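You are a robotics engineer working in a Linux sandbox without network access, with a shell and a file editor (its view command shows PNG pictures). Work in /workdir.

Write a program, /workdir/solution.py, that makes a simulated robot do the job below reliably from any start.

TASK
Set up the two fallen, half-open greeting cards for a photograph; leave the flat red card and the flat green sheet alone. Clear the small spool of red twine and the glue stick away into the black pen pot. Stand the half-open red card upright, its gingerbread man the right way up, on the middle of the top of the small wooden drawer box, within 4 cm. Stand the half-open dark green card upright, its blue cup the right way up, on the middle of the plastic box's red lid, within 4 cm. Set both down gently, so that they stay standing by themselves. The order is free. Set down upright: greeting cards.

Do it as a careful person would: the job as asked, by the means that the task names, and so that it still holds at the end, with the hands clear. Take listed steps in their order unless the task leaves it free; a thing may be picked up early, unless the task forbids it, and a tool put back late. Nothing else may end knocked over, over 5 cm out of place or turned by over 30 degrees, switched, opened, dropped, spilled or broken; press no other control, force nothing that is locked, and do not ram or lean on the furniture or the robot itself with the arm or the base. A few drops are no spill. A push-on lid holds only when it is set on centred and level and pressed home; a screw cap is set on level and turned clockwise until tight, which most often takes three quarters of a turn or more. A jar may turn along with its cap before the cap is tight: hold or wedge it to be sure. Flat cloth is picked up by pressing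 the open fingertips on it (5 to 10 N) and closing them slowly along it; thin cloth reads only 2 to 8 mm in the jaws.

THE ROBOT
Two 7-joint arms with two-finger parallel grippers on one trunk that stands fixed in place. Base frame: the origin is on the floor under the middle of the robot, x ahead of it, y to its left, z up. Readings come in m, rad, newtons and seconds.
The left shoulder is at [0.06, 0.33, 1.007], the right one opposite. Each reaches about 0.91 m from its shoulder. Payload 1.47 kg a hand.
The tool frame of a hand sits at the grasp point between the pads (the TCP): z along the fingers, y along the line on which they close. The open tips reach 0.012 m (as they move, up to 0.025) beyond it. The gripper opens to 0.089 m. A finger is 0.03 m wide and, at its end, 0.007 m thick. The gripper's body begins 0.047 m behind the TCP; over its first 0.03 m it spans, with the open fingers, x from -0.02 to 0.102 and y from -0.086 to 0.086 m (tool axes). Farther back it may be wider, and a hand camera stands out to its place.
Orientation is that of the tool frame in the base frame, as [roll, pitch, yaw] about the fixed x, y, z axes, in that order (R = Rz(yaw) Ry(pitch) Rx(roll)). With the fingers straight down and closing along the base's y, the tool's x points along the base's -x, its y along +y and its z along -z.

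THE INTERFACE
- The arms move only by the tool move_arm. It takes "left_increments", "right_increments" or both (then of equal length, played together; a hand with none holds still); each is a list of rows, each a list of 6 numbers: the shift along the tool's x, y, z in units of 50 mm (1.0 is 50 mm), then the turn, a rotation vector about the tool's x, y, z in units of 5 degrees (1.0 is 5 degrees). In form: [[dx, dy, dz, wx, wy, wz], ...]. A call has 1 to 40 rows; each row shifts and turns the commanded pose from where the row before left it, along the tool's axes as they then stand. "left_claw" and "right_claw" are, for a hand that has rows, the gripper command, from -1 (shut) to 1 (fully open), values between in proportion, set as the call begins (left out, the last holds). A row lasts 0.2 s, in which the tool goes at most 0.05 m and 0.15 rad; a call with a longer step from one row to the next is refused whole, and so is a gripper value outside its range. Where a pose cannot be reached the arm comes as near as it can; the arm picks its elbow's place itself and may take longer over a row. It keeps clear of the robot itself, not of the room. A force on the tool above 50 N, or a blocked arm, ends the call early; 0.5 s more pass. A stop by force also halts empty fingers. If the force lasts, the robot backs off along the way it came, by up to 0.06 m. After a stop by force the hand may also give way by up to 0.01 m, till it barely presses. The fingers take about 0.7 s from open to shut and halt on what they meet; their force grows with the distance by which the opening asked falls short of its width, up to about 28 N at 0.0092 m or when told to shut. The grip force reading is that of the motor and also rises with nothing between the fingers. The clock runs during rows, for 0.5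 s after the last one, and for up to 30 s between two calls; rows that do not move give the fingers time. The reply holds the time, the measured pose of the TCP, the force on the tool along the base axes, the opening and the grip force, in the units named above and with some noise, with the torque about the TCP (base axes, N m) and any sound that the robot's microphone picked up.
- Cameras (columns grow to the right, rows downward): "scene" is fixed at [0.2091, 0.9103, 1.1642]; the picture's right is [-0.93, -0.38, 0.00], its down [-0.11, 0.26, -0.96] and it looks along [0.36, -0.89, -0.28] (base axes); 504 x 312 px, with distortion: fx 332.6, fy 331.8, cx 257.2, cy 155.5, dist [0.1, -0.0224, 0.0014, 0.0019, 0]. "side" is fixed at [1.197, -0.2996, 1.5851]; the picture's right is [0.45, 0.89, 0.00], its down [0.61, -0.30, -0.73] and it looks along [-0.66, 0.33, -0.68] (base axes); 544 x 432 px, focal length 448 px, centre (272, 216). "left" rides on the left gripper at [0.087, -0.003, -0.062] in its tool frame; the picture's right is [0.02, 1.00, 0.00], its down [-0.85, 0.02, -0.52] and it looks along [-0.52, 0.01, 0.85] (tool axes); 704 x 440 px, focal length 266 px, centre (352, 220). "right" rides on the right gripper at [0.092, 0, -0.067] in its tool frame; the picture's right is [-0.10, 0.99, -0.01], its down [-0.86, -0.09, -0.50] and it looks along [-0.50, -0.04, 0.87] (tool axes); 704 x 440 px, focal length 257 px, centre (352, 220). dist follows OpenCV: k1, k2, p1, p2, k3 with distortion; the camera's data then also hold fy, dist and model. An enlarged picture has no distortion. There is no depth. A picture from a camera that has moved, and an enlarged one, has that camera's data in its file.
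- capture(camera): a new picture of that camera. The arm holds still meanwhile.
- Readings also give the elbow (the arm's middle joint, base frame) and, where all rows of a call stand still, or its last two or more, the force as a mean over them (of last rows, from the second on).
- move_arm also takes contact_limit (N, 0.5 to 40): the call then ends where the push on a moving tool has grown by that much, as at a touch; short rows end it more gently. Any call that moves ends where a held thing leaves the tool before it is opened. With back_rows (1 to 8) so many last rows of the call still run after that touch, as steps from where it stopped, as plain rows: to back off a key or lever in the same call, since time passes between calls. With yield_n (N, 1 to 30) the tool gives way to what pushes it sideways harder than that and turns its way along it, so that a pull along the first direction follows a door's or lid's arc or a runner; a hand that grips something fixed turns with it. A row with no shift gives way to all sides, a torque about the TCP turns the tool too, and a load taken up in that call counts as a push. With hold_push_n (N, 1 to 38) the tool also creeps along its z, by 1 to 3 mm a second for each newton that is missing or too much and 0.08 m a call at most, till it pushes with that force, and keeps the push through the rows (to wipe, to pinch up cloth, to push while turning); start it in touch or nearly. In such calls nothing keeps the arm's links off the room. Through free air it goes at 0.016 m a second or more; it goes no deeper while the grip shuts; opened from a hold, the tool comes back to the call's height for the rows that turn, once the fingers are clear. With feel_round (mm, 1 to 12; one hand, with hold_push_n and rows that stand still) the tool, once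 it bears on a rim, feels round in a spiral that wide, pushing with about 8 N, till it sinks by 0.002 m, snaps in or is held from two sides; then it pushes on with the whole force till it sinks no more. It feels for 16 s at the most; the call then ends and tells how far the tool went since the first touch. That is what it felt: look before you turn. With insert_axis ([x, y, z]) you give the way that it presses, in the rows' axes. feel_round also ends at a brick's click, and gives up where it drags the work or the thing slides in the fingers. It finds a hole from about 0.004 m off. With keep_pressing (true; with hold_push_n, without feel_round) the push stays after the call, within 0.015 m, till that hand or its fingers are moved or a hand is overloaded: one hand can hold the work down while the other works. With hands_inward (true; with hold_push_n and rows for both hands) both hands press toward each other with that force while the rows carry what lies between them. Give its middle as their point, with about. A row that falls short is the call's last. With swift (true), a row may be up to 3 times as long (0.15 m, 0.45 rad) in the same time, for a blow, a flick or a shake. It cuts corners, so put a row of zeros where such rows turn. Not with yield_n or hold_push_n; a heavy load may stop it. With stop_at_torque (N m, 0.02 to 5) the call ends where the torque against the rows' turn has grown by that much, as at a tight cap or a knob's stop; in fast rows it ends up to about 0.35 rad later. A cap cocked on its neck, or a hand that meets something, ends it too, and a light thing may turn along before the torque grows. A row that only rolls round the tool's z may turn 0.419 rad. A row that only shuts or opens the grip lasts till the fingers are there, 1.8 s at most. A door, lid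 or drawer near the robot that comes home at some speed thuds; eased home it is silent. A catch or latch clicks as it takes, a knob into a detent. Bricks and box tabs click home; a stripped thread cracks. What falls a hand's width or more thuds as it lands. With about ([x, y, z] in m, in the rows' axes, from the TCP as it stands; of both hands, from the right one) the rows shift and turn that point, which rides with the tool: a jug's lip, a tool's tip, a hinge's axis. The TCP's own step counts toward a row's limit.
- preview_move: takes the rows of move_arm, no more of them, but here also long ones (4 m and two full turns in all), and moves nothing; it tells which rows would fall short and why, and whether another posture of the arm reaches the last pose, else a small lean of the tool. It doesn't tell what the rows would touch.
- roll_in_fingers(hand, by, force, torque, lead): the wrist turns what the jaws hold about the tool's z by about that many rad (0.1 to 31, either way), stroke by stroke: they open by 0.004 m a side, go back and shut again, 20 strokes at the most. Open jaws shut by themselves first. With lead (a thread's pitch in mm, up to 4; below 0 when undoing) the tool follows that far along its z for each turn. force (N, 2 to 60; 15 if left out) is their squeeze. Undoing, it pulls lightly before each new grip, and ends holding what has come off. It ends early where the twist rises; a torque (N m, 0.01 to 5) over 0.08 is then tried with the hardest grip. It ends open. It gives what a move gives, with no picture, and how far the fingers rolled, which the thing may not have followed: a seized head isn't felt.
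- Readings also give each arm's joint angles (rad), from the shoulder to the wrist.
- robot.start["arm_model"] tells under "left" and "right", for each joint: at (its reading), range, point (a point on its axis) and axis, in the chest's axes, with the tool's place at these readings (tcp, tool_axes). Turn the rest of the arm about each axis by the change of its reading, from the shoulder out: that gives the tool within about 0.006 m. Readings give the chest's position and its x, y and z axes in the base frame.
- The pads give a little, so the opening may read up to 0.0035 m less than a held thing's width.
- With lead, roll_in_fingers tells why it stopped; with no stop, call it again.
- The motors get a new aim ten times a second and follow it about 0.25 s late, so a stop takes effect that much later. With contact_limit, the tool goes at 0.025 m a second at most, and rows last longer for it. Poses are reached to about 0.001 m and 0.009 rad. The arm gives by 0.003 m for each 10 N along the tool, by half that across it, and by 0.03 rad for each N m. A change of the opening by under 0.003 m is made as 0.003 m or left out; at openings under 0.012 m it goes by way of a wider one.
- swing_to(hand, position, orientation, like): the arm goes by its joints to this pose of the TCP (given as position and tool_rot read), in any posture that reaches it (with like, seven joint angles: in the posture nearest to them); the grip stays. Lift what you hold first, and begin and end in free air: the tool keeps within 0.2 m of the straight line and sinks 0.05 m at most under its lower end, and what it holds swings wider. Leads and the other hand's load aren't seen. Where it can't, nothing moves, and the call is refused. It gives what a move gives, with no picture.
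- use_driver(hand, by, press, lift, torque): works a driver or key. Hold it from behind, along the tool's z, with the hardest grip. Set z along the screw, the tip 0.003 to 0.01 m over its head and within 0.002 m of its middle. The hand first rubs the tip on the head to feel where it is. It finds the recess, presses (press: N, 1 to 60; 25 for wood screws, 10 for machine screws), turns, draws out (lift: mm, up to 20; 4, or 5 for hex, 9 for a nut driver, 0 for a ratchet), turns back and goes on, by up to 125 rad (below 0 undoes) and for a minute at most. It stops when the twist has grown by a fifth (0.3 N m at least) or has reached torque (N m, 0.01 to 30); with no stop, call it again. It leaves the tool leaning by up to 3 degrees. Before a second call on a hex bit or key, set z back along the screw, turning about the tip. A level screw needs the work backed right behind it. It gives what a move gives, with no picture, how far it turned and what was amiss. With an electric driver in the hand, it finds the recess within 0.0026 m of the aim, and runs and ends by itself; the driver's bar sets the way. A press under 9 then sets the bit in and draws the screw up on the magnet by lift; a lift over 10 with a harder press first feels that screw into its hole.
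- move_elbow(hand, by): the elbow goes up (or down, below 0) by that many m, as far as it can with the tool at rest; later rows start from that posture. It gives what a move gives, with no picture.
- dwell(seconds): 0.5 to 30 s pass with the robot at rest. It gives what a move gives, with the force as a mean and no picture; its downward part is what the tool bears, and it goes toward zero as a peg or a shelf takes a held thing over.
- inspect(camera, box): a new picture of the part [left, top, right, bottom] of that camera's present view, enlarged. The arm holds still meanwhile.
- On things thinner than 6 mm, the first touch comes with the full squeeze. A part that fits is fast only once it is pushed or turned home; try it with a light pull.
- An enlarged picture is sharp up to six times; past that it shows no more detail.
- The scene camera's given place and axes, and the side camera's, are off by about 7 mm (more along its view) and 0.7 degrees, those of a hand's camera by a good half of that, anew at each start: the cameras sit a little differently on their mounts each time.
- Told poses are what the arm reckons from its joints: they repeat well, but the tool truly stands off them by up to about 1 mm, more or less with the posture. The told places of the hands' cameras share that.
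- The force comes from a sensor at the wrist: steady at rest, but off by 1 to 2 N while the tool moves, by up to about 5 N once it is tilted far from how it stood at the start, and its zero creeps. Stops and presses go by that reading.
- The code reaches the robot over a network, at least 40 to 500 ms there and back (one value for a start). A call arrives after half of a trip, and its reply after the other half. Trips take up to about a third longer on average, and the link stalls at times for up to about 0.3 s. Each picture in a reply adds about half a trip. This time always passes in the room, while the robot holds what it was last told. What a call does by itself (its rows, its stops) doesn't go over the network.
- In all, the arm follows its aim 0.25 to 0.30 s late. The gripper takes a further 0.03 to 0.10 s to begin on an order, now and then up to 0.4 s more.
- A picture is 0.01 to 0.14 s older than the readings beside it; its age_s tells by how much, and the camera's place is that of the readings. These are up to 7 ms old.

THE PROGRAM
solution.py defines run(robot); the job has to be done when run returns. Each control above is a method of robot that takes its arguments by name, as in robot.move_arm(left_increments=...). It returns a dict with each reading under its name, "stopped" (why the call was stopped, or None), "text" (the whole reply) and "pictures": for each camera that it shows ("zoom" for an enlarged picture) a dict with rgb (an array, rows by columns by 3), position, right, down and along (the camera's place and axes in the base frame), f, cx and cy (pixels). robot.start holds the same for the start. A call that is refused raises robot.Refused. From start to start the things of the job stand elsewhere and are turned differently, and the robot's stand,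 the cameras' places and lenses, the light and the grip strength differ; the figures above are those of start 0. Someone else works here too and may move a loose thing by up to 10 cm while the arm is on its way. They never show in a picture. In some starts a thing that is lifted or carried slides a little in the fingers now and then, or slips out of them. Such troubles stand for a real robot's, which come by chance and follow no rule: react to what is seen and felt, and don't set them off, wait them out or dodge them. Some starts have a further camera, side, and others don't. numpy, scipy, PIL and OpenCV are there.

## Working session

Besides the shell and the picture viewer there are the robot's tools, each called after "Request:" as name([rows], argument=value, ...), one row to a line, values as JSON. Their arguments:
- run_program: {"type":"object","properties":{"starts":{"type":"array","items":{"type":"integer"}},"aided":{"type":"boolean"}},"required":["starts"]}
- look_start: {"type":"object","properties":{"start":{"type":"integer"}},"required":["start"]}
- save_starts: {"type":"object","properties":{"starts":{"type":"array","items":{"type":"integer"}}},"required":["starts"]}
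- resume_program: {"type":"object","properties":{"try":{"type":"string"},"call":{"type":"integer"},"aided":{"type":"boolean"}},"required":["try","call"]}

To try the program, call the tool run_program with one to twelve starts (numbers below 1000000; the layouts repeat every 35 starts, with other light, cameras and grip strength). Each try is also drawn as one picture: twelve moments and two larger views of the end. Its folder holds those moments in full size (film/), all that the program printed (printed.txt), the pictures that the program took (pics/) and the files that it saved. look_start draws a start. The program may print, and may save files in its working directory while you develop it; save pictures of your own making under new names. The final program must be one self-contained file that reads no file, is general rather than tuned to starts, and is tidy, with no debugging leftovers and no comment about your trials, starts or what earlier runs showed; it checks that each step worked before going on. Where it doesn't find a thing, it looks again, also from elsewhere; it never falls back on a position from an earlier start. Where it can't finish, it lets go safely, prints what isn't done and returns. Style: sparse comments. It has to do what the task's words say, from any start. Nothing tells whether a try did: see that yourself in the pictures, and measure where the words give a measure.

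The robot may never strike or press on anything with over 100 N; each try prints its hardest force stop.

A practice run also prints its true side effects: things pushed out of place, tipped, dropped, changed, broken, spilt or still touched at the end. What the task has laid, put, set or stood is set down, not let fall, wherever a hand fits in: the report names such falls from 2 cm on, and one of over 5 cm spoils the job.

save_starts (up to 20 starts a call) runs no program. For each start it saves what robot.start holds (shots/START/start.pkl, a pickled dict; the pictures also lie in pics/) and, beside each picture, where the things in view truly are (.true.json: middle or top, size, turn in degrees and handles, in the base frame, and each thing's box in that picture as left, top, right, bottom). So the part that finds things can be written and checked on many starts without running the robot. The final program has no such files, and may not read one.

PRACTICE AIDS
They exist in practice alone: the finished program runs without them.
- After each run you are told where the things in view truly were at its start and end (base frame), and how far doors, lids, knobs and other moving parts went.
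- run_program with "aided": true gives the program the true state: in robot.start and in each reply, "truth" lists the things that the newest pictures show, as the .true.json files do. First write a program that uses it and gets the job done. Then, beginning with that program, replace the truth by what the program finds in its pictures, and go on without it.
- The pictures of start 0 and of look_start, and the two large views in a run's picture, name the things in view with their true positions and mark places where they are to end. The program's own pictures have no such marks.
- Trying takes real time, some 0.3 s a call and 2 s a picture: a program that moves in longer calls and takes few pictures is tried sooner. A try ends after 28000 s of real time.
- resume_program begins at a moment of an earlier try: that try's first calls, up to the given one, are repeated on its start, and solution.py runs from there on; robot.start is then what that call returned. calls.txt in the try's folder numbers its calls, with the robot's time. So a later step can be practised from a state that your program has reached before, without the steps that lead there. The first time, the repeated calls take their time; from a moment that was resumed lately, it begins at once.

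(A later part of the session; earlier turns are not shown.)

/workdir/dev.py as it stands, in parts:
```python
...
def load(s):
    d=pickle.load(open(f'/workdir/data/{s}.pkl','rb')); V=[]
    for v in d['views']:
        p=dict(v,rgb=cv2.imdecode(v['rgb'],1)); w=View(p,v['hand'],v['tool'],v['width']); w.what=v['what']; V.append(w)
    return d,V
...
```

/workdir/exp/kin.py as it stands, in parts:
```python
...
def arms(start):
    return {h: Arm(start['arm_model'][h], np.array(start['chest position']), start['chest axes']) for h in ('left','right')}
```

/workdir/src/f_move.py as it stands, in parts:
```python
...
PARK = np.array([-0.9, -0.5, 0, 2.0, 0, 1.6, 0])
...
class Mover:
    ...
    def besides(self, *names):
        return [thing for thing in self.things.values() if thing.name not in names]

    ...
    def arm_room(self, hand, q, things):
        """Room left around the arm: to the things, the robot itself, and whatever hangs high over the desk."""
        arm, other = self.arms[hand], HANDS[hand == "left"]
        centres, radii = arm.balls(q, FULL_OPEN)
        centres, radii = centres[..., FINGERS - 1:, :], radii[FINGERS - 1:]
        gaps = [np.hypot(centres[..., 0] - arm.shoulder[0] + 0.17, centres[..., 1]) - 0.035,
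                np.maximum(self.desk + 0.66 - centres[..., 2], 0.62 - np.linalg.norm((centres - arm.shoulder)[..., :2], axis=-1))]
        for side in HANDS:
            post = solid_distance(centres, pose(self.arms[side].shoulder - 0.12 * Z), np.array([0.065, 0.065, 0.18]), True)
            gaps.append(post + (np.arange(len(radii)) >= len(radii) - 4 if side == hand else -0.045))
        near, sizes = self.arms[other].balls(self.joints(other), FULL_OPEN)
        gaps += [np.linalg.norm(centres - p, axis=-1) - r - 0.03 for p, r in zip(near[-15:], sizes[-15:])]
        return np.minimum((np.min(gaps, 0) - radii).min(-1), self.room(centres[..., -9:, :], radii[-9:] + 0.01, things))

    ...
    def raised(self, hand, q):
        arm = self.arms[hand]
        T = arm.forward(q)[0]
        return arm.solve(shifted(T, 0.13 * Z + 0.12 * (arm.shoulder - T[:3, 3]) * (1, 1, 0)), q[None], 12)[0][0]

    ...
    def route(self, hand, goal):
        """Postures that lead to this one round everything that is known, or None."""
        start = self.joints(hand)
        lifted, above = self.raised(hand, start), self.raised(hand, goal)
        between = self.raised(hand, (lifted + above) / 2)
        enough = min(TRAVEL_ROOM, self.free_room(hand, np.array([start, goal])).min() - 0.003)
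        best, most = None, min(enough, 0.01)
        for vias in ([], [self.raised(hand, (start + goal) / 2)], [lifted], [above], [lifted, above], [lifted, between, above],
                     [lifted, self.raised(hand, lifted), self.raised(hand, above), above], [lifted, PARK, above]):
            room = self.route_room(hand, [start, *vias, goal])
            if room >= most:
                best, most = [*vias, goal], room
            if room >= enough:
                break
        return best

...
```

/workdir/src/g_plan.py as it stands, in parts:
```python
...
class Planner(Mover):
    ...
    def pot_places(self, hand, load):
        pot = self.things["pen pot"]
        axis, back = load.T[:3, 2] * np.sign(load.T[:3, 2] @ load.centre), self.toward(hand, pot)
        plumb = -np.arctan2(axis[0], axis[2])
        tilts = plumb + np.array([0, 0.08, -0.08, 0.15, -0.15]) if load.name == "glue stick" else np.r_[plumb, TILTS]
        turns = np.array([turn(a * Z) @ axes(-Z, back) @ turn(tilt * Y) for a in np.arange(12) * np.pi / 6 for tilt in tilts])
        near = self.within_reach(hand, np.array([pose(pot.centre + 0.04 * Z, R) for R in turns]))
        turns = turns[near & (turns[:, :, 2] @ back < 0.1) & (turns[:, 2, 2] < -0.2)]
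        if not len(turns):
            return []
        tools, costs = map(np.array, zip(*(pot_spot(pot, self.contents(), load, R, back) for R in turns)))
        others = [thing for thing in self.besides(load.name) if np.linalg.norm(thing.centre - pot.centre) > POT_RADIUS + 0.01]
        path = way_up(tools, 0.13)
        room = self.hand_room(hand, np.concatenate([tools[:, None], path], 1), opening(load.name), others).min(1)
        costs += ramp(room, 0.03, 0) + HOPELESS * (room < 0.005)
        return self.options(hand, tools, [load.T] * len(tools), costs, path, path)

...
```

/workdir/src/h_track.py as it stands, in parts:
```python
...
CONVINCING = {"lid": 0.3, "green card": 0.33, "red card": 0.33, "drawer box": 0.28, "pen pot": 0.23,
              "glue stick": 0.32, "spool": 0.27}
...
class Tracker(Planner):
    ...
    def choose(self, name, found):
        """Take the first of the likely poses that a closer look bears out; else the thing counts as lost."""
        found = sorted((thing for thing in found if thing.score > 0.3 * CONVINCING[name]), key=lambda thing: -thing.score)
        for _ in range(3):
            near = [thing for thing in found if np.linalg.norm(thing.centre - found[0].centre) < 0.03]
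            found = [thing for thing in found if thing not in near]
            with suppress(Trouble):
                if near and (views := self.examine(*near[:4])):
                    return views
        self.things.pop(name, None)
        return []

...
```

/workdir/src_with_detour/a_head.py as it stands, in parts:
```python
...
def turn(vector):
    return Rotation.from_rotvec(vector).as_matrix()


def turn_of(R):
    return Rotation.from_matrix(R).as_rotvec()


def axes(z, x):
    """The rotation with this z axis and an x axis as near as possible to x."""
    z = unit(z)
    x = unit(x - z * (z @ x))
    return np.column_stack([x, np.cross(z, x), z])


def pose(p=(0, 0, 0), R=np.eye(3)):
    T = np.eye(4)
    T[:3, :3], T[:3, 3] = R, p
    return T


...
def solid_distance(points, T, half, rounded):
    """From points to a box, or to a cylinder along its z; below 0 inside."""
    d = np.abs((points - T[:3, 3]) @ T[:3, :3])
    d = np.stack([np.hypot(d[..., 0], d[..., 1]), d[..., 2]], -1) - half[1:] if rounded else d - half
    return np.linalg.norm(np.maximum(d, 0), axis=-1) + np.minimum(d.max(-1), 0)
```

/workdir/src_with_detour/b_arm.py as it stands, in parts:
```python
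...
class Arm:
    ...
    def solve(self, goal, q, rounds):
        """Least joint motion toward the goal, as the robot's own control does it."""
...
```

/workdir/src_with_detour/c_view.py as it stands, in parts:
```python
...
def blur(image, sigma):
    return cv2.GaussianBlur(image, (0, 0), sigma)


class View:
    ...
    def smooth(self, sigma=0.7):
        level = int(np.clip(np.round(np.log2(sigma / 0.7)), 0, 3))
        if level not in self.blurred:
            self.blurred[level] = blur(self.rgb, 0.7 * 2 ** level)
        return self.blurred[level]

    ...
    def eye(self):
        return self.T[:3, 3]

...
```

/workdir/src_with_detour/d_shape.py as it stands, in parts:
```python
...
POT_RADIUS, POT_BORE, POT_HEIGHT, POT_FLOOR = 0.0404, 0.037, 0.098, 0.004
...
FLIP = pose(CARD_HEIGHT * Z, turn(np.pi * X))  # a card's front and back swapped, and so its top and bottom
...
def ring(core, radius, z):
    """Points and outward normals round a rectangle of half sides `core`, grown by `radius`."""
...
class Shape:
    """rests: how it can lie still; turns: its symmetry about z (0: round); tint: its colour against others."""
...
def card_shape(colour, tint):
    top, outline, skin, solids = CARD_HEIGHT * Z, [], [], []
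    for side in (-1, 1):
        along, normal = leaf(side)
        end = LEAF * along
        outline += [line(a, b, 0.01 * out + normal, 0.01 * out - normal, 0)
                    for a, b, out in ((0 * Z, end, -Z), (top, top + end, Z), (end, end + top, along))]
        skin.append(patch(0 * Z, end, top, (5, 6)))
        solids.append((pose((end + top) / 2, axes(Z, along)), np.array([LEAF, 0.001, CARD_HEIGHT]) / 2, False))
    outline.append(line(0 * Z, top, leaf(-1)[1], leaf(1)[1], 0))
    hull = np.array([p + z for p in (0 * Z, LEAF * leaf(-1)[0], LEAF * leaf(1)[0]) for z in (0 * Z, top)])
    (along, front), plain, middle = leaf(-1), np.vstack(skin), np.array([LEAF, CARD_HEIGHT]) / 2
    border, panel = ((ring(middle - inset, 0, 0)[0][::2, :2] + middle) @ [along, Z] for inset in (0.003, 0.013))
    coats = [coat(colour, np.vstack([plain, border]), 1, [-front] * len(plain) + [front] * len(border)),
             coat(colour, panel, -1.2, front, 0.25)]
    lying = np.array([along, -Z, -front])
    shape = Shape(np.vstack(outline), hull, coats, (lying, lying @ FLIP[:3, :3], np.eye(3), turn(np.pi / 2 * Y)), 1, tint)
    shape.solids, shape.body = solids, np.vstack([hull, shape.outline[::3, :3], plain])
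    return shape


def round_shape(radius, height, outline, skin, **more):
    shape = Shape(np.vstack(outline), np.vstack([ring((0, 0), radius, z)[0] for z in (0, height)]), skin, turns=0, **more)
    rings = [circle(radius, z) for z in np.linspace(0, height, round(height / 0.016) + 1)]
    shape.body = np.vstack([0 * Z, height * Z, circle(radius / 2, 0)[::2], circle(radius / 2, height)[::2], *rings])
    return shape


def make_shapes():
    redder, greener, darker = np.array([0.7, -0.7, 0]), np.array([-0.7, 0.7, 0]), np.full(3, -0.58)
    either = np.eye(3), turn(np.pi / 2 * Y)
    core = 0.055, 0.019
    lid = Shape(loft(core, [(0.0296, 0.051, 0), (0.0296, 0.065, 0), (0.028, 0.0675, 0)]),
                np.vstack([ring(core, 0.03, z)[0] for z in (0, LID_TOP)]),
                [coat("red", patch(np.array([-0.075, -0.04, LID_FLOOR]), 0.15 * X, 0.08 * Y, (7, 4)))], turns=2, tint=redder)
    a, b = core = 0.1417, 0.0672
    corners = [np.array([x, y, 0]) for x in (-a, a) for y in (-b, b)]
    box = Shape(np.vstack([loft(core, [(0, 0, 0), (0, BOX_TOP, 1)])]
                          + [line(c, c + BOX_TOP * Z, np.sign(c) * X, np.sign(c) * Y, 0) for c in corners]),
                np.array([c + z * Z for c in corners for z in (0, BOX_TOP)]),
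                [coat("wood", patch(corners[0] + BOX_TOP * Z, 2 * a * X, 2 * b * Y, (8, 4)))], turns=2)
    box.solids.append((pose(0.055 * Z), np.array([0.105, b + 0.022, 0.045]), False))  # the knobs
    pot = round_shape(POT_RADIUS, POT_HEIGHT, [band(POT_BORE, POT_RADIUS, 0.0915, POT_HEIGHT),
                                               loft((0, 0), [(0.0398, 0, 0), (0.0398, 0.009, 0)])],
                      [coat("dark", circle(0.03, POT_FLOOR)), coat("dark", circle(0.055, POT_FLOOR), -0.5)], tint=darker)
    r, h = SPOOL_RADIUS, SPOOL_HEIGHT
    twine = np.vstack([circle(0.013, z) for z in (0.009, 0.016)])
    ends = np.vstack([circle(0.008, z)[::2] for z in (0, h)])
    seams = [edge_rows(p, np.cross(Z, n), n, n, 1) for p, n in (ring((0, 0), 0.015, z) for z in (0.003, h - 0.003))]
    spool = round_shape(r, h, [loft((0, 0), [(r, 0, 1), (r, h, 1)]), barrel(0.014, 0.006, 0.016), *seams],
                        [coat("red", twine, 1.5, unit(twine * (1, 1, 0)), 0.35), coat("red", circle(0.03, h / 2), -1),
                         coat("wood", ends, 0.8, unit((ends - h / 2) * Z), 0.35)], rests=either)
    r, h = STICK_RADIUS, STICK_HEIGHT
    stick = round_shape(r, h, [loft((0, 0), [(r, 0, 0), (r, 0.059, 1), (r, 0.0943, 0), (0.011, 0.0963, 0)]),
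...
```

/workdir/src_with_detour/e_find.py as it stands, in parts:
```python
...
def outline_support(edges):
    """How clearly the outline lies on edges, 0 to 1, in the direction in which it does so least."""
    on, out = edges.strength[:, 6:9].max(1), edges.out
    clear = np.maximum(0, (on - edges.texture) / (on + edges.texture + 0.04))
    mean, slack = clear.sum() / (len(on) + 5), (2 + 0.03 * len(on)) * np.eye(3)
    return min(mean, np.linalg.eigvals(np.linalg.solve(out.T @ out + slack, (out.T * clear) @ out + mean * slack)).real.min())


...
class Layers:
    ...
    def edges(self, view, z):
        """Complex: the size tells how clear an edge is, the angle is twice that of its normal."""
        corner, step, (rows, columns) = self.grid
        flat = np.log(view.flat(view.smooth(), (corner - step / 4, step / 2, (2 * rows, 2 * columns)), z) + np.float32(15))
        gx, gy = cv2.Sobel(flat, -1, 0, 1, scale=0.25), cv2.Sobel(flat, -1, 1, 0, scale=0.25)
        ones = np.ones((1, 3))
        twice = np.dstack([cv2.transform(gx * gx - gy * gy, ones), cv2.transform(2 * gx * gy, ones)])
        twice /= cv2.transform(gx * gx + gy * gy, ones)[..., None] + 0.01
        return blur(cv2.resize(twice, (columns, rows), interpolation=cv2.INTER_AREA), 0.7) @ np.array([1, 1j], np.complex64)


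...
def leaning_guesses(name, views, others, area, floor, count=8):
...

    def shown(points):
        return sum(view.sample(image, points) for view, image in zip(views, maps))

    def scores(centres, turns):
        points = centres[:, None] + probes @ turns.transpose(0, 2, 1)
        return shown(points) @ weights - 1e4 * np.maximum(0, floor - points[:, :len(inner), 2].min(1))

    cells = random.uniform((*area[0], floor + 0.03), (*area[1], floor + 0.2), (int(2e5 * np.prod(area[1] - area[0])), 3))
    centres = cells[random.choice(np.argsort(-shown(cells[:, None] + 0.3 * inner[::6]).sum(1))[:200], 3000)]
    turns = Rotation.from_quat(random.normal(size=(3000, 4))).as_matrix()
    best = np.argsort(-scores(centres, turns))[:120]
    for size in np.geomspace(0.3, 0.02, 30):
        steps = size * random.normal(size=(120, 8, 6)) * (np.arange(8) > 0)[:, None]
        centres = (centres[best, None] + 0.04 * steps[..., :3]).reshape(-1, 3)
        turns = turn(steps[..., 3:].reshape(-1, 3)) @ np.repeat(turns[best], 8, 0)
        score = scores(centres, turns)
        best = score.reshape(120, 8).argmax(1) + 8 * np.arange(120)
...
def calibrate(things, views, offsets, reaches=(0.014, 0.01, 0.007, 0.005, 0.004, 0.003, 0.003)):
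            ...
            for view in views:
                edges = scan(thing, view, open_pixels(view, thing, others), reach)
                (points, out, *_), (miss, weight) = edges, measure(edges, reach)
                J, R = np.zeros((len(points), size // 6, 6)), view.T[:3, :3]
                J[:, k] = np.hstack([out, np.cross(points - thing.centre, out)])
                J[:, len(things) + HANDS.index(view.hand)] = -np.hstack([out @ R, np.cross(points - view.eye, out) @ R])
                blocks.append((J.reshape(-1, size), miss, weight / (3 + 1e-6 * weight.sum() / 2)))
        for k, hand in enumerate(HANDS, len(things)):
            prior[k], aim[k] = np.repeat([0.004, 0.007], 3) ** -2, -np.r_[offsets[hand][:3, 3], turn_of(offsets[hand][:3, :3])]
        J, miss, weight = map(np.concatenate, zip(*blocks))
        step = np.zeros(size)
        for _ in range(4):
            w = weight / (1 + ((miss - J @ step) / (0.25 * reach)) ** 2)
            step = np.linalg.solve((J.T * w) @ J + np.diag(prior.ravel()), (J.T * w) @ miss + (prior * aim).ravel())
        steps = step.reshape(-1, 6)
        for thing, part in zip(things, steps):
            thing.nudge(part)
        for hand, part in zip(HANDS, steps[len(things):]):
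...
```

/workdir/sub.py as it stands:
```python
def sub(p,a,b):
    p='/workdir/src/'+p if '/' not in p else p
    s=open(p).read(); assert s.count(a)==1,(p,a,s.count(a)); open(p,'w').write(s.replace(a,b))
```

```bash
cd /workdir && python - <<'E'
from sub import sub
sub('d_shape.py','''    shape = Shape(np.vstack(outline), hull, coats, (lying, lying @ FLIP[:3, :3], np.eye(3), turn(np.pi / 2 * Y)), 1, tint)
''','''    rests = lying, lying @ FLIP[:3, :3], np.eye(3), turn(np.pi / 2 * Y)
    shape = Shape(np.vstack(outline), hull, coats, rests, tint=tint)
''')
sub('d_shape.py','''    shape = Shape(np.vstack(outline), np.vstack([ring((0, 0), radius, z)[0] for z in (0, height)]), skin, turns=0, **more)
''','''    hull = np.vstack([ring((0, 0), radius, z)[0] for z in (0, height)])
    shape = Shape(np.vstack(outline), hull, skin, turns=0, **more)
''')
sub('d_shape.py','''0.08 * Y, (7, 4)))], turns=2, tint=redder)''','''0.08 * Y, (7, 4)))],
                turns=2, tint=redder)''')
sub('d_shape.py','''-0.5)], tint=darker)''','''-0.5)],
                      tint=darker)''')
sub('e_find.py','''    return min(mean, np.linalg.eigvals(np.linalg.solve(out.T @ out + slack, (out.T * clear) @ out + mean * slack)).real.min())
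''','''    by_direction = np.linalg.solve(out.T @ out + slack, (out.T * clear) @ out + mean * slack)
    return min(mean, np.linalg.eigvals(by_direction).real.min())
''')
sub('e_find.py','''        flat = np.log(view.flat(view.smooth(), (corner - step / 4, step / 2, (2 * rows, 2 * columns)), z) + np.float32(15))
''','''        finer = corner - step / 4, step / 2, (2 * rows, 2 * columns)
        flat = np.log(view.flat(view.smooth(), finer, z) + np.float32(15))
''')
sub('e_find.py','''        return blur(cv2.resize(twice, (columns, rows), interpolation=cv2.INTER_AREA), 0.7) @ np.array([1, 1j], np.complex64)
''','''        twice = blur(cv2.resize(twice, (columns, rows), interpolation=cv2.INTER_AREA), 0.7)
        return twice @ np.array([1, 1j], np.complex64)
''')
sub('e_find.py','''    cells = random.uniform((*area[0], floor + 0.03), (*area[1], floor + 0.2), (int(2e5 * np.prod(area[1] - area[0])), 3))
''','''    low, high = area
    cells = random.uniform((*low, floor + 0.03), (*high, floor + 0.2), (int(2e5 * np.prod(high - low)), 3))
''')
sub('e_find.py','''            prior[k], aim[k] = np.repeat([0.004, 0.007], 3) ** -2, -np.r_[offsets[hand][:3, 3], turn_of(offsets[hand][:3, :3])]
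''','''            aim[k] = -np.r_[offsets[hand][:3, 3], turn_of(offsets[hand][:3, :3])]
            prior[k] = np.repeat([0.004, 0.007], 3) ** -2
''')
sub('f_move.py','''        gaps = [np.hypot(centres[..., 0] - arm.shoulder[0] + 0.17, centres[..., 1]) - 0.035,
                np.maximum(self.desk + 0.66 - centres[..., 2], 0.62 - np.linalg.norm((centres - arm.shoulder)[..., :2], axis=-1))]
''','''        out = np.linalg.norm((centres - arm.shoulder)[..., :2], axis=-1)
        gaps = [np.hypot(centres[..., 0] - arm.shoulder[0] + 0.17, centres[..., 1]) - 0.035,
                np.maximum(self.desk + 0.66 - centres[..., 2], 0.62 - out)]
''')
sub('f_move.py','''            post = solid_distance(centres, pose(self.arms[side].shoulder - 0.12 * Z), np.array([0.065, 0.065, 0.18]), True)
''','''            post = solid_distance(centres, pose(self.arms[side].shoulder - 0.12 * Z), (0.065, 0.065, 0.18), True)
''')
sub('f_move.py','''        for vias in ([], [self.raised(hand, (start + goal) / 2)], [lifted], [above], [lifted, above], [lifted, between, above],
                     [lifted, self.raised(hand, lifted), self.raised(hand, above), above], [lifted, PARK, above]):
''','''        for vias in ([], [self.raised(hand, (start + goal) / 2)], [lifted], [above], [lifted, above],
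                     [lifted, between, above], [lifted, self.raised(hand, lifted), self.raised(hand, above), above],
                     [lifted, PARK, above]):
''')
sub('g_plan.py','''        turns = np.array([turn(a * Z) @ axes(-Z, back) @ turn(tilt * Y) for a in np.arange(12) * np.pi / 6 for tilt in tilts])
''','''        turns = np.array([turn(a * Z) @ axes(-Z, back) @ turn(tilt * Y)
                          for a in np.arange(12) * np.pi / 6 for tilt in tilts])
''')
sub('g_plan.py','''        others = [thing for thing in self.besides(load.name) if np.linalg.norm(thing.centre - pot.centre) > POT_RADIUS + 0.01]
''','''        others = [thing for thing in self.besides(load.name)
                  if np.linalg.norm(thing.centre - pot.centre) > POT_RADIUS + 0.01]
''')
sub('h_track.py','''        found = sorted((thing for thing in found if thing.score > 0.3 * CONVINCING[name]), key=lambda thing: -thing.score)
''','''        found = [thing for thing in found if thing.score > 0.3 * CONVINCING[name]]
        found.sort(key=lambda thing: -thing.score)
''')
E
grep -c '.\{121,\}' src/*.py | grep -v ':0'; ./mk.sh; ls runs | tail -3; df -h /workdir | tail -1
```

```text
026_start17
026_start20
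026_start33
/dev/vda        252G  3.7G   78G   5% /
```

Request:
run_program(starts=[100,101,102,103,104,105,106,107,108,109,110,111])

```text
start 100: the program ran to its end; ended at 374 s after 200 calls; force stops 0; side effects: none; picture: runs/027_start100/film.png
truly, at the start (base frame, m): twine spool middle [0.605, -0.316, 0.772], turned -131.0 degrees; pen pot middle [0.666, -0.375, 0.812], turned -66.0 degrees; glue stick middle [0.585, -0.076, 0.805], turned -116.0 degrees; gingerbread greeting card middle [0.499, -0.267, 0.784], turned -108.0 degrees; small drawer box middle [0.564, -0.597, 0.82], turned -116.0 degrees; cocoa thank-you card middle [0.213, -0.61, 0.784], turned -106.0 degrees; lid middle [0.399, -0.441, 0.815], turned -129.0 degrees; scrap box middle [0.399, -0.441, 0.786], turned -129.0 degrees; bells drawer middle [0.555, -0.593, 0.841], slid to 0.0 (shut 0.0, open 0.095); buttons drawer middle [0.596, -0.509, 0.841], slid to 0.0 (shut 0.0, open 0.095); twine drawer middle [0.515, -0.677, 0.841], slid to 0.0 (shut 0.0, open 0.095); ink pad lid middle [0.316, -0.647, 0.787], turned -131.0 degrees; ink pad middle [0.316, -0.647, 0.783], turned -131.0 degrees; ink pad lid middle [0.316, -0.647, 0.769], turned -131.0 degrees; gems drawer middle [0.555, -0.593, 0.78], slid to 0.0 (shut 0.0, open 0.095); foam drawer middle [0.596, -0.509, 0.78], slid to 0.0 (shut 0.0, open 0.095)
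truly, at the end (base frame, m): twine spool middle [0.674, -0.382, 0.783], turned -175.0 degrees; pen pot middle [0.665, -0.375, 0.812], turned -66.0 degrees; glue stick middle [0.648, -0.36, 0.815], turned -150.0 degrees; gingerbread greeting card middle [0.561, -0.61, 0.958], turned -177.0 degrees; small drawer box middle [0.564, -0.597, 0.82], turned -116.0 degrees; cocoa thank-you card middle [0.403, -0.455, 0.894], turned -145.0 degrees; lid middle [0.399, -0.441, 0.816], turned -129.0 degrees; ink pad lid middle [0.316, -0.647, 0.787], turned -131.0 degrees; ink pad middle [0.316, -0.647, 0.783], turned -131.0 degrees; ink pad lid middle [0.316, -0.647, 0.769], turned -131.0 degrees; ink pad middle [0.316, -0.647, 0.764], turned -131.0 degrees; twine drawer middle [0.515, -0.677, 0.841], slid to 0.0 (shut 0.0, open 0.095); scrap box middle [0.399, -0.441, 0.786], turned -129.0 degrees; bells drawer middle [0.555, -0.593, 0.841], slid to 0.0 (shut 0.0, open 0.095)
truly, parts that move: bells drawer slides from 0 (shut) to 95 (open) mm: 0 at the start, 0 to 0 on the way, 0 at the end; buttons drawer slides from 0 (shut) to 95 (open) mm: 0 at the start, 0 to 0 on the way, 0 at the end; twine drawer slides from 0 (shut) to 95 (open) mm: 0 at the start, 0 to 0 on the way, 0 at the end; gems drawer slides from 0 (shut) to 95 (open) mm: 0 at the start, 0 to 0 on the way, 0 at the end; foam drawer slides from 0 (shut) to 95 (open) mm: 0 at the start, 0 to 0 on the way, 0 at the end; pull tab slides from 0 (shut) to 12 (open) mm: 0 at the start, 0 to 0 on the way, 0 at the end; spare drawer slides from 0 (shut) to 95 (open) mm: 0 at the start, 0 to 0 on the way, 0 at the end; blending foam slides from 0 (shut) to 5 (open) mm: -0 at the start, -0 to -0 on the way, -0 at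 the end
All done.

start 101: the program ran to its end; ended at 352 s after 211 calls; force stops 0; side effects: none; picture: runs/027_start101/film.png
truly, at the start (base frame, m): twine spool middle [0.599, 0.039, 0.778], turned -93.0 degrees; pen pot middle [0.787, 0.033, 0.818], turned 93.0 degrees; glue stick middle [0.589, 0.36, 0.811], turned 70.0 degrees; gingerbread greeting card middle [0.485, 0.012, 0.791], turned -70.0 degrees; small drawer box middle [0.736, -0.205, 0.826], turned -84.0 degrees; cocoa thank-you card middle [0.47, -0.434, 0.791], turned -68.0 degrees; lid middle [0.513, -0.173, 0.822], turned -74.0 degrees; scrap box middle [0.513, -0.173, 0.793], turned -74.0 degrees
truly, at the end (base frame, m): twine spool middle [0.773, 0.038, 0.789], turned 139.0 degrees; pen pot middle [0.787, 0.033, 0.818], turned 93.0 degrees; glue stick middle [0.798, 0.015, 0.821], turned 84.0 degrees; gingerbread greeting card middle [0.738, -0.218, 0.964], turned -160.0 degrees; small drawer box middle [0.736, -0.205, 0.826], turned -84.0 degrees; cocoa thank-you card middle [0.526, -0.178, 0.901], turned -90.0 degrees; lid middle [0.513, -0.173, 0.822], turned -74.0 degrees
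truly, parts that move: pull tab slides from 0 (shut) to 12 (open) mm: 0 at the start, 0 to 0 on the way, 0 at the end; buttons drawer slides from 0 (shut) to 95 (open) mm: 0 at the start, 0 to 0 on the way, 0 at the end; foam drawer slides from 0 (shut) to 95 (open) mm: 0 at the start, 0 to 0 on the way, 0 at the end; bells drawer slides from 0 (shut) to 95 (open) mm: 0 at the start, 0 to 0 on the way, 0 at the end; gems drawer slides from 0 (shut) to 95 (open) mm: 0 at the start, 0 to 0 on the way, 0 at the end; twine drawer slides from 0 (shut) to 95 (open) mm: 0 at the start, 0 to 0 on the way, 0 at the end; spare drawer slides from 0 (shut) to 95 (open) mm: 0 at the start, 0 to 0 on the way, 0 at the end; blending foam slides from 0 (shut) to 5 (open) mm: -0 at the start, -0 to -0 on the way, -0 at the end
All done.

start 102: the program ran to its end; ended at 408 s after 237 calls; force stops 0; side effects: none; picture: runs/027_start102/film.png
truly, at the start (base frame, m): twine spool middle [0.584, 0.15, 0.769], turned -89.0 degrees; pen pot middle [0.716, 0.209, 0.808], turned 112.0 degrees; glue stick middle [0.391, 0.44, 0.801], turned 159.0 degrees; gingerbread greeting card middle [0.473, 0.114, 0.781], turned -65.0 degrees; small drawer box middle [0.746, -0.084, 0.817], turned -80.0 degrees; cocoa thank-you card middle [0.492, -0.332, 0.781], turned -64.0 degrees; lid middle [0.518, -0.087, 0.812], turned -96.0 degrees; scrap box middle [0.518, -0.087, 0.783], turned -96.0 degrees
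truly, at the end (base frame, m): twine spool middle [0.729, 0.207, 0.779], turned -126.0 degrees; pen pot middle [0.716, 0.209, 0.808], turned 112.0 degrees; glue stick middle [0.695, 0.217, 0.812], turned 121.0 degrees; gingerbread greeting card middle [0.752, -0.099, 0.955], turned -142.0 degrees; small drawer box middle [0.746, -0.084, 0.817], turned -80.0 degrees; cocoa thank-you card middle [0.53, -0.096, 0.891], turned -112.0 degrees; lid middle [0.518, -0.087, 0.812], turned -96.0 degrees
truly, parts that move: pull tab slides from 0 (shut) to 12 (open) mm: 0 at the start, 0 to 0 on the way, 0 at the end; phone arm turns from 0 (shut) to 80 (open) degrees: 0 at the start, 0 to 0 on the way, 0 at the end; buttons drawer slides from 0 (shut) to 95 (open) mm: 0 at the start, 0 to 0 on the way, 0 at the end; bells drawer slides from 0 (shut) to 95 (open) mm: 0 at the start, 0 to 0 on the way, 0 at the end; foam drawer slides from 0 (shut) to 95 (open) mm: 0 at the start, 0 to 0 on the way, 0 at the end; twine drawer slides from 0 (shut) to 95 (open) mm: 0 at the start, 0 to 0 on the way, 0 at the end; gems drawer slides from 0 (shut) to 95 (open) mm: 0 at the start, 0 to 0 on the way, 0 at the end; spare drawer slides from 0 (shut) to 95 (open) mm: 0 at the start, 0 to 0 on the way, 0 at the end
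Trying again: the red card isn't where it should be
Trying again: the red card isn't where it should be
All done.

start 103: the program ran to its end; ended at 339 s after 200 calls; force stops 0; side effects: none; picture: runs/027_start103/film.png
truly, at the start (base frame, m): twine spool middle [0.602, 0.082, 0.778], turned -96.0 degrees; pen pot middle [0.807, 0.072, 0.818], turned 71.0 degrees; glue stick middle [0.406, 0.068, 0.811], turned -133.0 degrees; gingerbread greeting card middle [0.498, 0.065, 0.791], turned -79.0 degrees; small drawer box middle [0.717, -0.162, 0.826], turned -96.0 degrees; cocoa thank-you card middle [0.444, -0.382, 0.791], turned -72.0 degrees; lid middle [0.51, -0.132, 0.822], turned -107.0 degrees; scrap box middle [0.51, -0.132, 0.793], turned -107.0 degrees
truly, at the end (base frame, m): twine spool middle [0.795, 0.088, 0.789], turned 5.0 degrees; pen pot middle [0.807, 0.073, 0.818], turned 70.0 degrees; glue stick middle [0.817, 0.056, 0.821], turned -65.0 degrees; gingerbread greeting card middle [0.723, -0.176, 0.964], turned -142.0 degrees; small drawer box middle [0.717, -0.162, 0.826], turned -96.0 degrees; cocoa thank-you card middle [0.519, -0.143, 0.9], turned -123.0 degrees; lid middle [0.51, -0.132, 0.822], turned -107.0 degrees
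truly, parts that move: pull tab slides from 0 (shut) to 12 (open) mm: 0 at the start, 0 to 0 on the way, 0 at the end; buttons drawer slides from 0 (shut) to 95 (open) mm: 0 at the start, 0 to 0 on the way, 0 at the end; bells drawer slides from 0 (shut) to 95 (open) mm: 0 at the start, 0 to 0 on the way, 0 at the end; foam drawer slides from 0 (shut) to 95 (open) mm: 0 at the start, 0 to 0 on the way, 0 at the end; gems drawer slides from 0 (shut) to 95 (open) mm: 0 at the start, 0 to 0 on the way, 0 at the end; twine drawer slides from 0 (shut) to 95 (open) mm: 0 at the start, 0 to 0 on the way, 0 at the end; spare drawer slides from 0 (shut) to 95 (open) mm: 0 at the start, 0 to 0 on the way, 0 at the end; glass cleaner spray trigger turns from 0 (shut) to 20 (open) degrees: -0 at the start, -0 to -0 on the way, -0 at the end
All done.

start 104: the program ran to its end; ended at 379 s after 226 calls; force stops 0; side effects: none; picture: runs/027_start104/film.png
truly, at the start (base frame, m): twine spool middle [0.598, 0.108, 0.768], turned -87.0 degrees; pen pot middle [0.691, 0.096, 0.807], turned -69.0 degrees; glue stick middle [0.502, 0.133, 0.8], turned 138.0 degrees; gingerbread greeting card middle [0.498, 0.066, 0.78], turned -82.0 degrees; small drawer box middle [0.756, -0.114, 0.816], turned -84.0 degrees; cocoa thank-you card middle [0.523, -0.377, 0.78], turned -62.0 degrees; lid middle [0.537, -0.131, 0.811], turned -86.0 degrees
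truly, at the end (base frame, m): twine spool middle [0.706, 0.091, 0.778], turned -138.0 degrees; pen pot middle [0.693, 0.095, 0.807], turned -67.0 degrees; glue stick middle [0.67, 0.102, 0.811], turned 155.0 degrees; gingerbread greeting card middle [0.759, -0.125, 0.954], turned -145.0 degrees; small drawer box middle [0.756, -0.114, 0.816], turned -84.0 degrees; cocoa thank-you card middle [0.55, -0.138, 0.89], turned -102.0 degrees; lid middle [0.537, -0.131, 0.811], turned -86.0 degrees
truly, parts that move: pull tab slides from 0 (shut) to 12 (open) mm: 0 at the start, 0 to 0 on the way, 0 at the end; buttons drawer slides from 0 (shut) to 95 (open) mm: 0 at the start, 0 to 0 on the way, 0 at the end; bells drawer slides from 0 (shut) to 95 (open) mm: 0 at the start, 0 to 0 on the way, 0 at the end; foam drawer slides from 0 (shut) to 95 (open) mm: 0 at the start, 0 to 0 on the way, 0 at the end; twine drawer slides from 0 (shut) to 95 (open) mm: 0 at the start, 0 to 0 on the way, 0 at the end; gems drawer slides from 0 (shut) to 95 (open) mm: 0 at the start, 0 to 0 on the way, 0 at the end; spare drawer slides from 0 (shut) to 95 (open) mm: 0 at the start, 0 to 0 on the way, 0 at the end; blending foam slides from 0 (shut) to 5 (open) mm: -0 at the start, -0 to -0 on the way, -0 at the end
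Trying again: the green card isn't where it should be
All done.

start 105: the program ran to its end; ended at 334 s after 201 calls; force stops 0; side effects: none; picture: runs/027_start105/film.png
truly, at the start (base frame, m): twine spool middle [0.63, 0.205, 0.78], turned -84.0 degrees; pen pot middle [0.744, 0.196, 0.819], turned 53.0 degrees; glue stick middle [0.493, 0.501, 0.812], turned 122.0 degrees; gingerbread greeting card middle [0.522, 0.16, 0.792], turned -61.0 degrees; small drawer box middle [0.804, -0.01, 0.828], turned -80.0 degrees; cocoa thank-you card middle [0.577, -0.283, 0.792], turned -59.0 degrees; lid middle [0.579, -0.023, 0.823], turned -89.0 degrees; scrap box middle [0.579, -0.023, 0.794], turned -89.0 degrees
truly, at the end (base frame, m): twine spool middle [0.76, 0.208, 0.79], turned -115.0 degrees; pen pot middle [0.744, 0.196, 0.819], turned 53.0 degrees; glue stick middle [0.726, 0.202, 0.823], turned 76.0 degrees; gingerbread greeting card middle [0.806, -0.024, 0.966], turned -156.0 degrees; small drawer box middle [0.804, -0.01, 0.828], turned -80.0 degrees; cocoa thank-you card middle [0.591, -0.031, 0.902], turned -105.0 degrees; lid middle [0.579, -0.023, 0.823], turned -89.0 degrees
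truly, parts that move: pull tab slides from 0 (shut) to 12 (open) mm: 0 at the start, 0 to 0 on the way, 0 at the end; buttons drawer slides from 0 (shut) to 95 (open) mm: 0 at the start, 0 to 0 on the way, 0 at the end; bells drawer slides from 0 (shut) to 95 (open) mm: 0 at the start, 0 to 0 on the way, 0 at the end; twine drawer slides from 0 (shut) to 95 (open) mm: 0 at the start, 0 to 0 on the way, 0 at the end; foam drawer slides from 0 (shut) to 95 (open) mm: 0 at the start, 0 to 0 on the way, 0 at the end; gems drawer slides from 0 (shut) to 95 (open) mm: 0 at the start, 0 to 0 on the way, 0 at the end; spare drawer slides from 0 (shut) to 95 (open) mm: 0 at the start, 0 to 0 on the way, 0 at the end; heat tool switch slides from 0 (shut) to 8 (open) mm: 0 at the start, 0 to 0 on the way, 0 at the end
All done.

start 106: the program ran to its end; ended at 528 s after 319 calls; force stops 0; side effects: none; picture: runs/027_start106/film.png
truly, at the start (base frame, m): twine spool middle [0.662, 0.026, 0.774], turned -96.0 degrees; pen pot middle [0.869, 0.045, 0.814], turned 7.0 degrees; glue stick middle [0.529, 0.031, 0.807], turned -6.0 degrees; gingerbread greeting card middle [0.589, -0.027, 0.804], turned -81.0 degrees; small drawer box middle [0.774, -0.228, 0.822], turned -85.0 degrees; cocoa thank-you card middle [0.505, -0.438, 0.787], turned -72.0 degrees; lid middle [0.544, -0.193, 0.818], turned -92.0 degrees
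truly, at the end (base frame, m): twine spool middle [0.86, 0.041, 0.785], turned -79.0 degrees; pen pot middle [0.87, 0.044, 0.814], turned 7.0 degrees; glue stick middle [0.528, 0.033, 0.807], turned -7.0 degrees; gingerbread greeting card middle [0.775, -0.243, 0.96], turned -160.0 degrees; small drawer box middle [0.774, -0.228, 0.822], turned -85.0 degrees; cocoa thank-you card middle [0.556, -0.2, 0.896], turned -108.0 degrees; lid middle [0.544, -0.193, 0.818], turned -92.0 degrees
truly, parts that move: buttons drawer slides from 0 (shut) to 95 (open) mm: 0 at the start, 0 to 0 on the way, 0 at the end; foam drawer slides from 0 (shut) to 95 (open) mm: 0 at the start, 0 to 0 on the way, 0 at the end; bells drawer slides from 0 (shut) to 95 (open) mm: 0 at the start, 0 to 0 on the way, 0 at the end; twine drawer slides from 0 (shut) to 95 (open) mm: 0 at the start, 0 to 0 on the way, 0 at the end; spare drawer slides from 0 (shut) to 95 (open) mm: 0 at the start, 0 to 0 on the way, 0 at the end; gems drawer slides from 0 (shut) to 95 (open) mm: 0 at the start, 0 to 0 on the way, 0 at the end; pull tab slides from 0 (shut) to 12 (open) mm: 0 at the start, 0 to 0 on the way, 0 at the end; blending foam slides from 0 (shut) to 5 (open) mm: -0 at the start, -0 to -0 on the way, -0 at the end
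Trying again: the green card isn't where it should be
Trying again: the left arm stopped: stopped in row 13 (left hand): the held thing left the tool; the commanded pose is now the measured one
Not done: the glue stick isn't in the pen pot

start 107: the program ran to its end; ended at 399 s after 240 calls; force stops 0; side effects: none; picture: runs/027_start107/film.png
truly, at the start (base frame, m): twine spool middle [0.598, 0.14, 0.773], turned -89.0 degrees; pen pot middle [0.809, 0.172, 0.813], turned 81.0 degrees; glue stick middle [0.441, 0.246, 0.806], turned -148.0 degrees; gingerbread greeting card middle [0.486, 0.105, 0.786], turned -66.0 degrees; small drawer box middle [0.751, -0.094, 0.821], turned -80.0 degrees; cocoa thank-you card middle [0.504, -0.341, 0.786], turned -64.0 degrees; lid middle [0.52, -0.101, 0.817], turned -89.0 degrees; scrap box middle [0.52, -0.101, 0.788], turned -89.0 degrees
truly, at the end (base frame, m): twine spool middle [0.82, 0.17, 0.784], turned -127.0 degrees; pen pot middle [0.809, 0.173, 0.813], turned 81.0 degrees; glue stick middle [0.786, 0.179, 0.816], turned -143.0 degrees; gingerbread greeting card middle [0.743, -0.104, 0.959], turned 144.0 degrees; small drawer box middle [0.751, -0.094, 0.821], turned -80.0 degrees; cocoa thank-you card middle [0.534, -0.109, 0.895], turned -106.0 degrees; lid middle [0.52, -0.101, 0.817], turned -89.0 degrees
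truly, parts that move: pull tab slides from 0 (shut) to 12 (open) mm: 0 at the start, 0 to 0 on the way, 0 at the end; buttons drawer slides from 0 (shut) to 95 (open) mm: 0 at the start, 0 to 0 on the way, 0 at the end; bells drawer slides from 0 (shut) to 95 (open) mm: 0 at the start, 0 to 0 on the way, 0 at the end; foam drawer slides from 0 (shut) to 95 (open) mm: 0 at the start, 0 to 0 on the way, 0 at the end; twine drawer slides from 0 (shut) to 95 (open) mm: 0 at the start, 0 to 0 on the way, 0 at the end; gems drawer slides from 0 (shut) to 95 (open) mm: 0 at the start, 0 to 0 on the way, 0 at the end; spare drawer slides from 0 (shut) to 95 (open) mm: 0 at the start, 0 to 0 on the way, 0 at the end; glass cleaner spray trigger turns from 0 (shut) to 20 (open) degrees: -0 at the start, -0 to -0 on the way, -0 at the end
Trying again: the left arm stopped: stopped in row 6 (left hand): the held thing left the tool; the commanded pose is now the measured one
Trying again: the red card isn't where it should be
All done.

start 108: the program ran to its end; ended at 391 s after 227 calls; force stops 0; side effects: none; picture: runs/027_start108/film.png
truly, at the start (base frame, m): twine spool middle [0.654, 0.193, 0.773], turned -85.0 degrees; pen pot middle [0.777, 0.182, 0.812], turned -10.0 degrees; glue stick middle [0.494, 0.251, 0.805], turned -156.0 degrees; gingerbread greeting card middle [0.545, 0.149, 0.785], turned -61.0 degrees; small drawer box middle [0.83, -0.022, 0.821], turned -83.0 degrees; cocoa thank-you card middle [0.596, -0.294, 0.785], turned -60.0 degrees; lid middle [0.588, -0.051, 0.816], turned -85.0 degrees
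truly, at the end (base frame, m): twine spool middle [0.787, 0.17, 0.783], turned -162.0 degrees; pen pot middle [0.778, 0.181, 0.812], turned -10.0 degrees; glue stick middle [0.764, 0.197, 0.816], turned -116.0 degrees; gingerbread greeting card middle [0.829, -0.035, 0.959], turned -174.0 degrees; small drawer box middle [0.83, -0.022, 0.821], turned -83.0 degrees; cocoa thank-you card middle [0.601, -0.057, 0.895], turned -101.0 degrees; lid middle [0.588, -0.051, 0.816], turned -85.0 degrees
truly, parts that move: pull tab slides from 0 (shut) to 12 (open) mm: 0 at the start, 0 to 0 on the way, 0 at the end; buttons drawer slides from 0 (shut) to 95 (open) mm: 0 at the start, 0 to 0 on the way, 0 at the end; bells drawer slides from 0 (shut) to 95 (open) mm: 0 at the start, 0 to 0 on the way, 0 at the end; twine drawer slides from 0 (shut) to 95 (open) mm: 0 at the start, 0 to 0 on the way, 0 at the end; foam drawer slides from 0 (shut) to 95 (open) mm: 0 at the start, 0 to 0 on the way, 0 at the end; gems drawer slides from 0 (shut) to 95 (open) mm: 0 at the start, 0 to 0 on the way, 0 at the end; spare drawer slides from 0 (shut) to 95 (open) mm: 0 at the start, 0 to 0 on the way, 0 at the end; blending foam slides from 0 (shut) to 5 (open) mm: -0 at the start, -0 to -0 on the way, -0 at the end
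Trying again: the green card isn't where it should be
All done.

start 109: the program ran to its end; ended at 429 s after 210 calls; force stops 0; side effects: none; picture: runs/027_start109/film.png
truly, at the start (base frame, m): twine spool middle [0.65, 0.134, 0.776], turned -88.0 degrees; pen pot middle [0.86, 0.201, 0.816], turned 108.0 degrees; glue stick middle [0.464, 0.117, 0.809], turned 162.0 degrees; gingerbread greeting card middle [0.555, 0.104, 0.789], turned -79.0 degrees; small drawer box middle [0.806, -0.096, 0.824], turned -84.0 degrees; cocoa thank-you card middle [0.562, -0.348, 0.789], turned -64.0 degrees; lid middle [0.583, -0.093, 0.82], turned -71.0 degrees
truly, at the end (base frame, m): twine spool middle [0.851, 0.219, 0.787], turned 59.0 degrees; pen pot middle [0.86, 0.201, 0.816], turned 108.0 degrees; glue stick middle [0.877, 0.207, 0.819], turned 121.0 degrees; gingerbread greeting card middle [0.792, -0.098, 0.962], turned 109.0 degrees; small drawer box middle [0.806, -0.096, 0.824], turned -84.0 degrees; cocoa thank-you card middle [0.569, -0.091, 0.899], turned 93.0 degrees; lid middle [0.583, -0.093, 0.82], turned -71.0 degrees
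truly, parts that move: pull tab slides from 0 (shut) to 12 (open) mm: 0 at the start, 0 to 0 on the way, 0 at the end; buttons drawer slides from 0 (shut) to 95 (open) mm: 0 at the start, 0 to 0 on the way, 0 at the end; bells drawer slides from 0 (shut) to 95 (open) mm: 0 at the start, 0 to 0 on the way, 0 at the end; foam drawer slides from 0 (shut) to 95 (open) mm: 0 at the start, 0 to 0 on the way, 0 at the end; twine drawer slides from 0 (shut) to 95 (open) mm: 0 at the start, 0 to 0 on the way, 0 at the end; gems drawer slides from 0 (shut) to 95 (open) mm: 0 at the start, 0 to 0 on the way, 0 at the end; spare drawer slides from 0 (shut) to 95 (open) mm: 0 at the start, 0 to 0 on the way, 0 at the end; blending foam slides from 0 (shut) to 5 (open) mm: -0 at the start, -0 to -0 on the way, -0 at the end
All done.

start 110: the program ran to its end; ended at 376 s after 199 calls; force stops 0; side effects: none; picture: runs/027_start110/film.png
truly, at the start (base frame, m): twine spool middle [0.457, 0.487, 0.77], turned -52.0 degrees; pen pot middle [0.59, 0.685, 0.81], turned -110.0 degrees; glue stick middle [0.131, 0.552, 0.803], turned 123.0 degrees; gingerbread greeting card middle [0.39, 0.392, 0.782], turned -29.0 degrees; small drawer box middle [0.721, 0.395, 0.818], turned -45.0 degrees; cocoa thank-you card middle [0.672, 0.047, 0.782], turned -27.0 degrees; lid middle [0.54, 0.267, 0.813], turned -48.0 degrees; buttons drawer middle [0.648, 0.454, 0.839], slid to 0.0 (shut 0.0, open 0.095)
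truly, at the end (base frame, m): twine spool middle [0.607, 0.673, 0.781], turned 19.0 degrees; pen pot middle [0.59, 0.684, 0.81], turned -111.0 degrees; glue stick middle [0.576, 0.69, 0.813], turned 155.0 degrees; gingerbread greeting card middle [0.728, 0.383, 0.956], turned -136.0 degrees; small drawer box middle [0.721, 0.395, 0.818], turned -45.0 degrees; cocoa thank-you card middle [0.543, 0.254, 0.896], turned -154.0 degrees; lid middle [0.54, 0.267, 0.814], turned -48.0 degrees
truly, parts that move: buttons drawer slides from 0 (shut) to 95 (open) mm: 0 at the start, 0 to 0 on the way, 0 at the end; bells drawer slides from 0 (shut) to 95 (open) mm: 0 at the start, 0 to 0 on the way, 0 at the end; twine drawer slides from 0 (shut) to 95 (open) mm: 0 at the start, 0 to 0 on the way, 0 at the end; foam drawer slides from 0 (shut) to 95 (open) mm: 0 at the start, 0 to 0 on the way, 0 at the end; gems drawer slides from 0 (shut) to 95 (open) mm: 0 at the start, 0 to 0 on the way, 0 at the end; spare drawer slides from 0 (shut) to 95 (open) mm: 0 at the start, 0 to 0 on the way, 0 at the end; pull tab slides from 0 (shut) to 12 (open) mm: 0 at the start, 0 to 0 on the way, 0 at the end; blending foam slides from 0 (shut) to 5 (open) mm: -0 at the start, -0 to -0 on the way, -0 at the end
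All done.

start 111: the program ran to its end; ended at 379 s after 225 calls; force stops 0; side effects: none; picture: runs/027_start111/film.png
truly, at the start (base frame, m): twine spool middle [0.615, 0.094, 0.775], turned -91.0 degrees; pen pot middle [0.782, 0.134, 0.815], turned -155.0 degrees; glue stick middle [0.562, 0.193, 0.808], turned -68.0 degrees; gingerbread greeting card middle [0.503, 0.062, 0.788], turned -68.0 degrees; small drawer box middle [0.762, -0.144, 0.823], turned -82.0 degrees; cocoa thank-you card middle [0.505, -0.384, 0.788], turned -66.0 degrees; lid middle [0.523, -0.138, 0.819], turned -101.0 degrees; scrap box middle [0.523, -0.138, 0.79], turned -101.0 degrees
truly, at the end (base frame, m): twine spool middle [0.799, 0.136, 0.786], turned -98.0 degrees; pen pot middle [0.782, 0.134, 0.815], turned -155.0 degrees; glue stick middle [0.762, 0.14, 0.818], turned -56.0 degrees; gingerbread greeting card middle [0.767, -0.157, 0.961], turned -143.0 degrees; small drawer box middle [0.762, -0.144, 0.823], turned -82.0 degrees; cocoa thank-you card middle [0.534, -0.148, 0.898], turned -116.0 degrees; lid middle [0.523, -0.138, 0.819], turned -101.0 degrees
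truly, parts that move: pull tab slides from 0 (shut) to 12 (open) mm: 0 at the start, 0 to 0 on the way, 0 at the end; buttons drawer slides from 0 (shut) to 95 (open) mm: 0 at the start, 0 to 0 on the way, 0 at the end; bells drawer slides from 0 (shut) to 95 (open) mm: 0 at the start, 0 to 0 on the way, 0 at the end; foam drawer slides from 0 (shut) to 95 (open) mm: 0 at the start, 0 to 0 on the way, 0 at the end; gems drawer slides from 0 (shut) to 95 (open) mm: 0 at the start, 0 to 0 on the way, 0 at the end; twine drawer slides from 0 (shut) to 95 (open) mm: 0 at the start, 0 to 0 on the way, 0 at the end; spare drawer slides from 0 (shut) to 95 (open) mm: 0 at the start, 0 to 0 on the way, 0 at the end; blending foam slides from 0 (shut) to 5 (open) mm: -0 at the start, -0 to -0 on the way, -0 at the end
Trying again: the red card isn't where it should be
All done.
```

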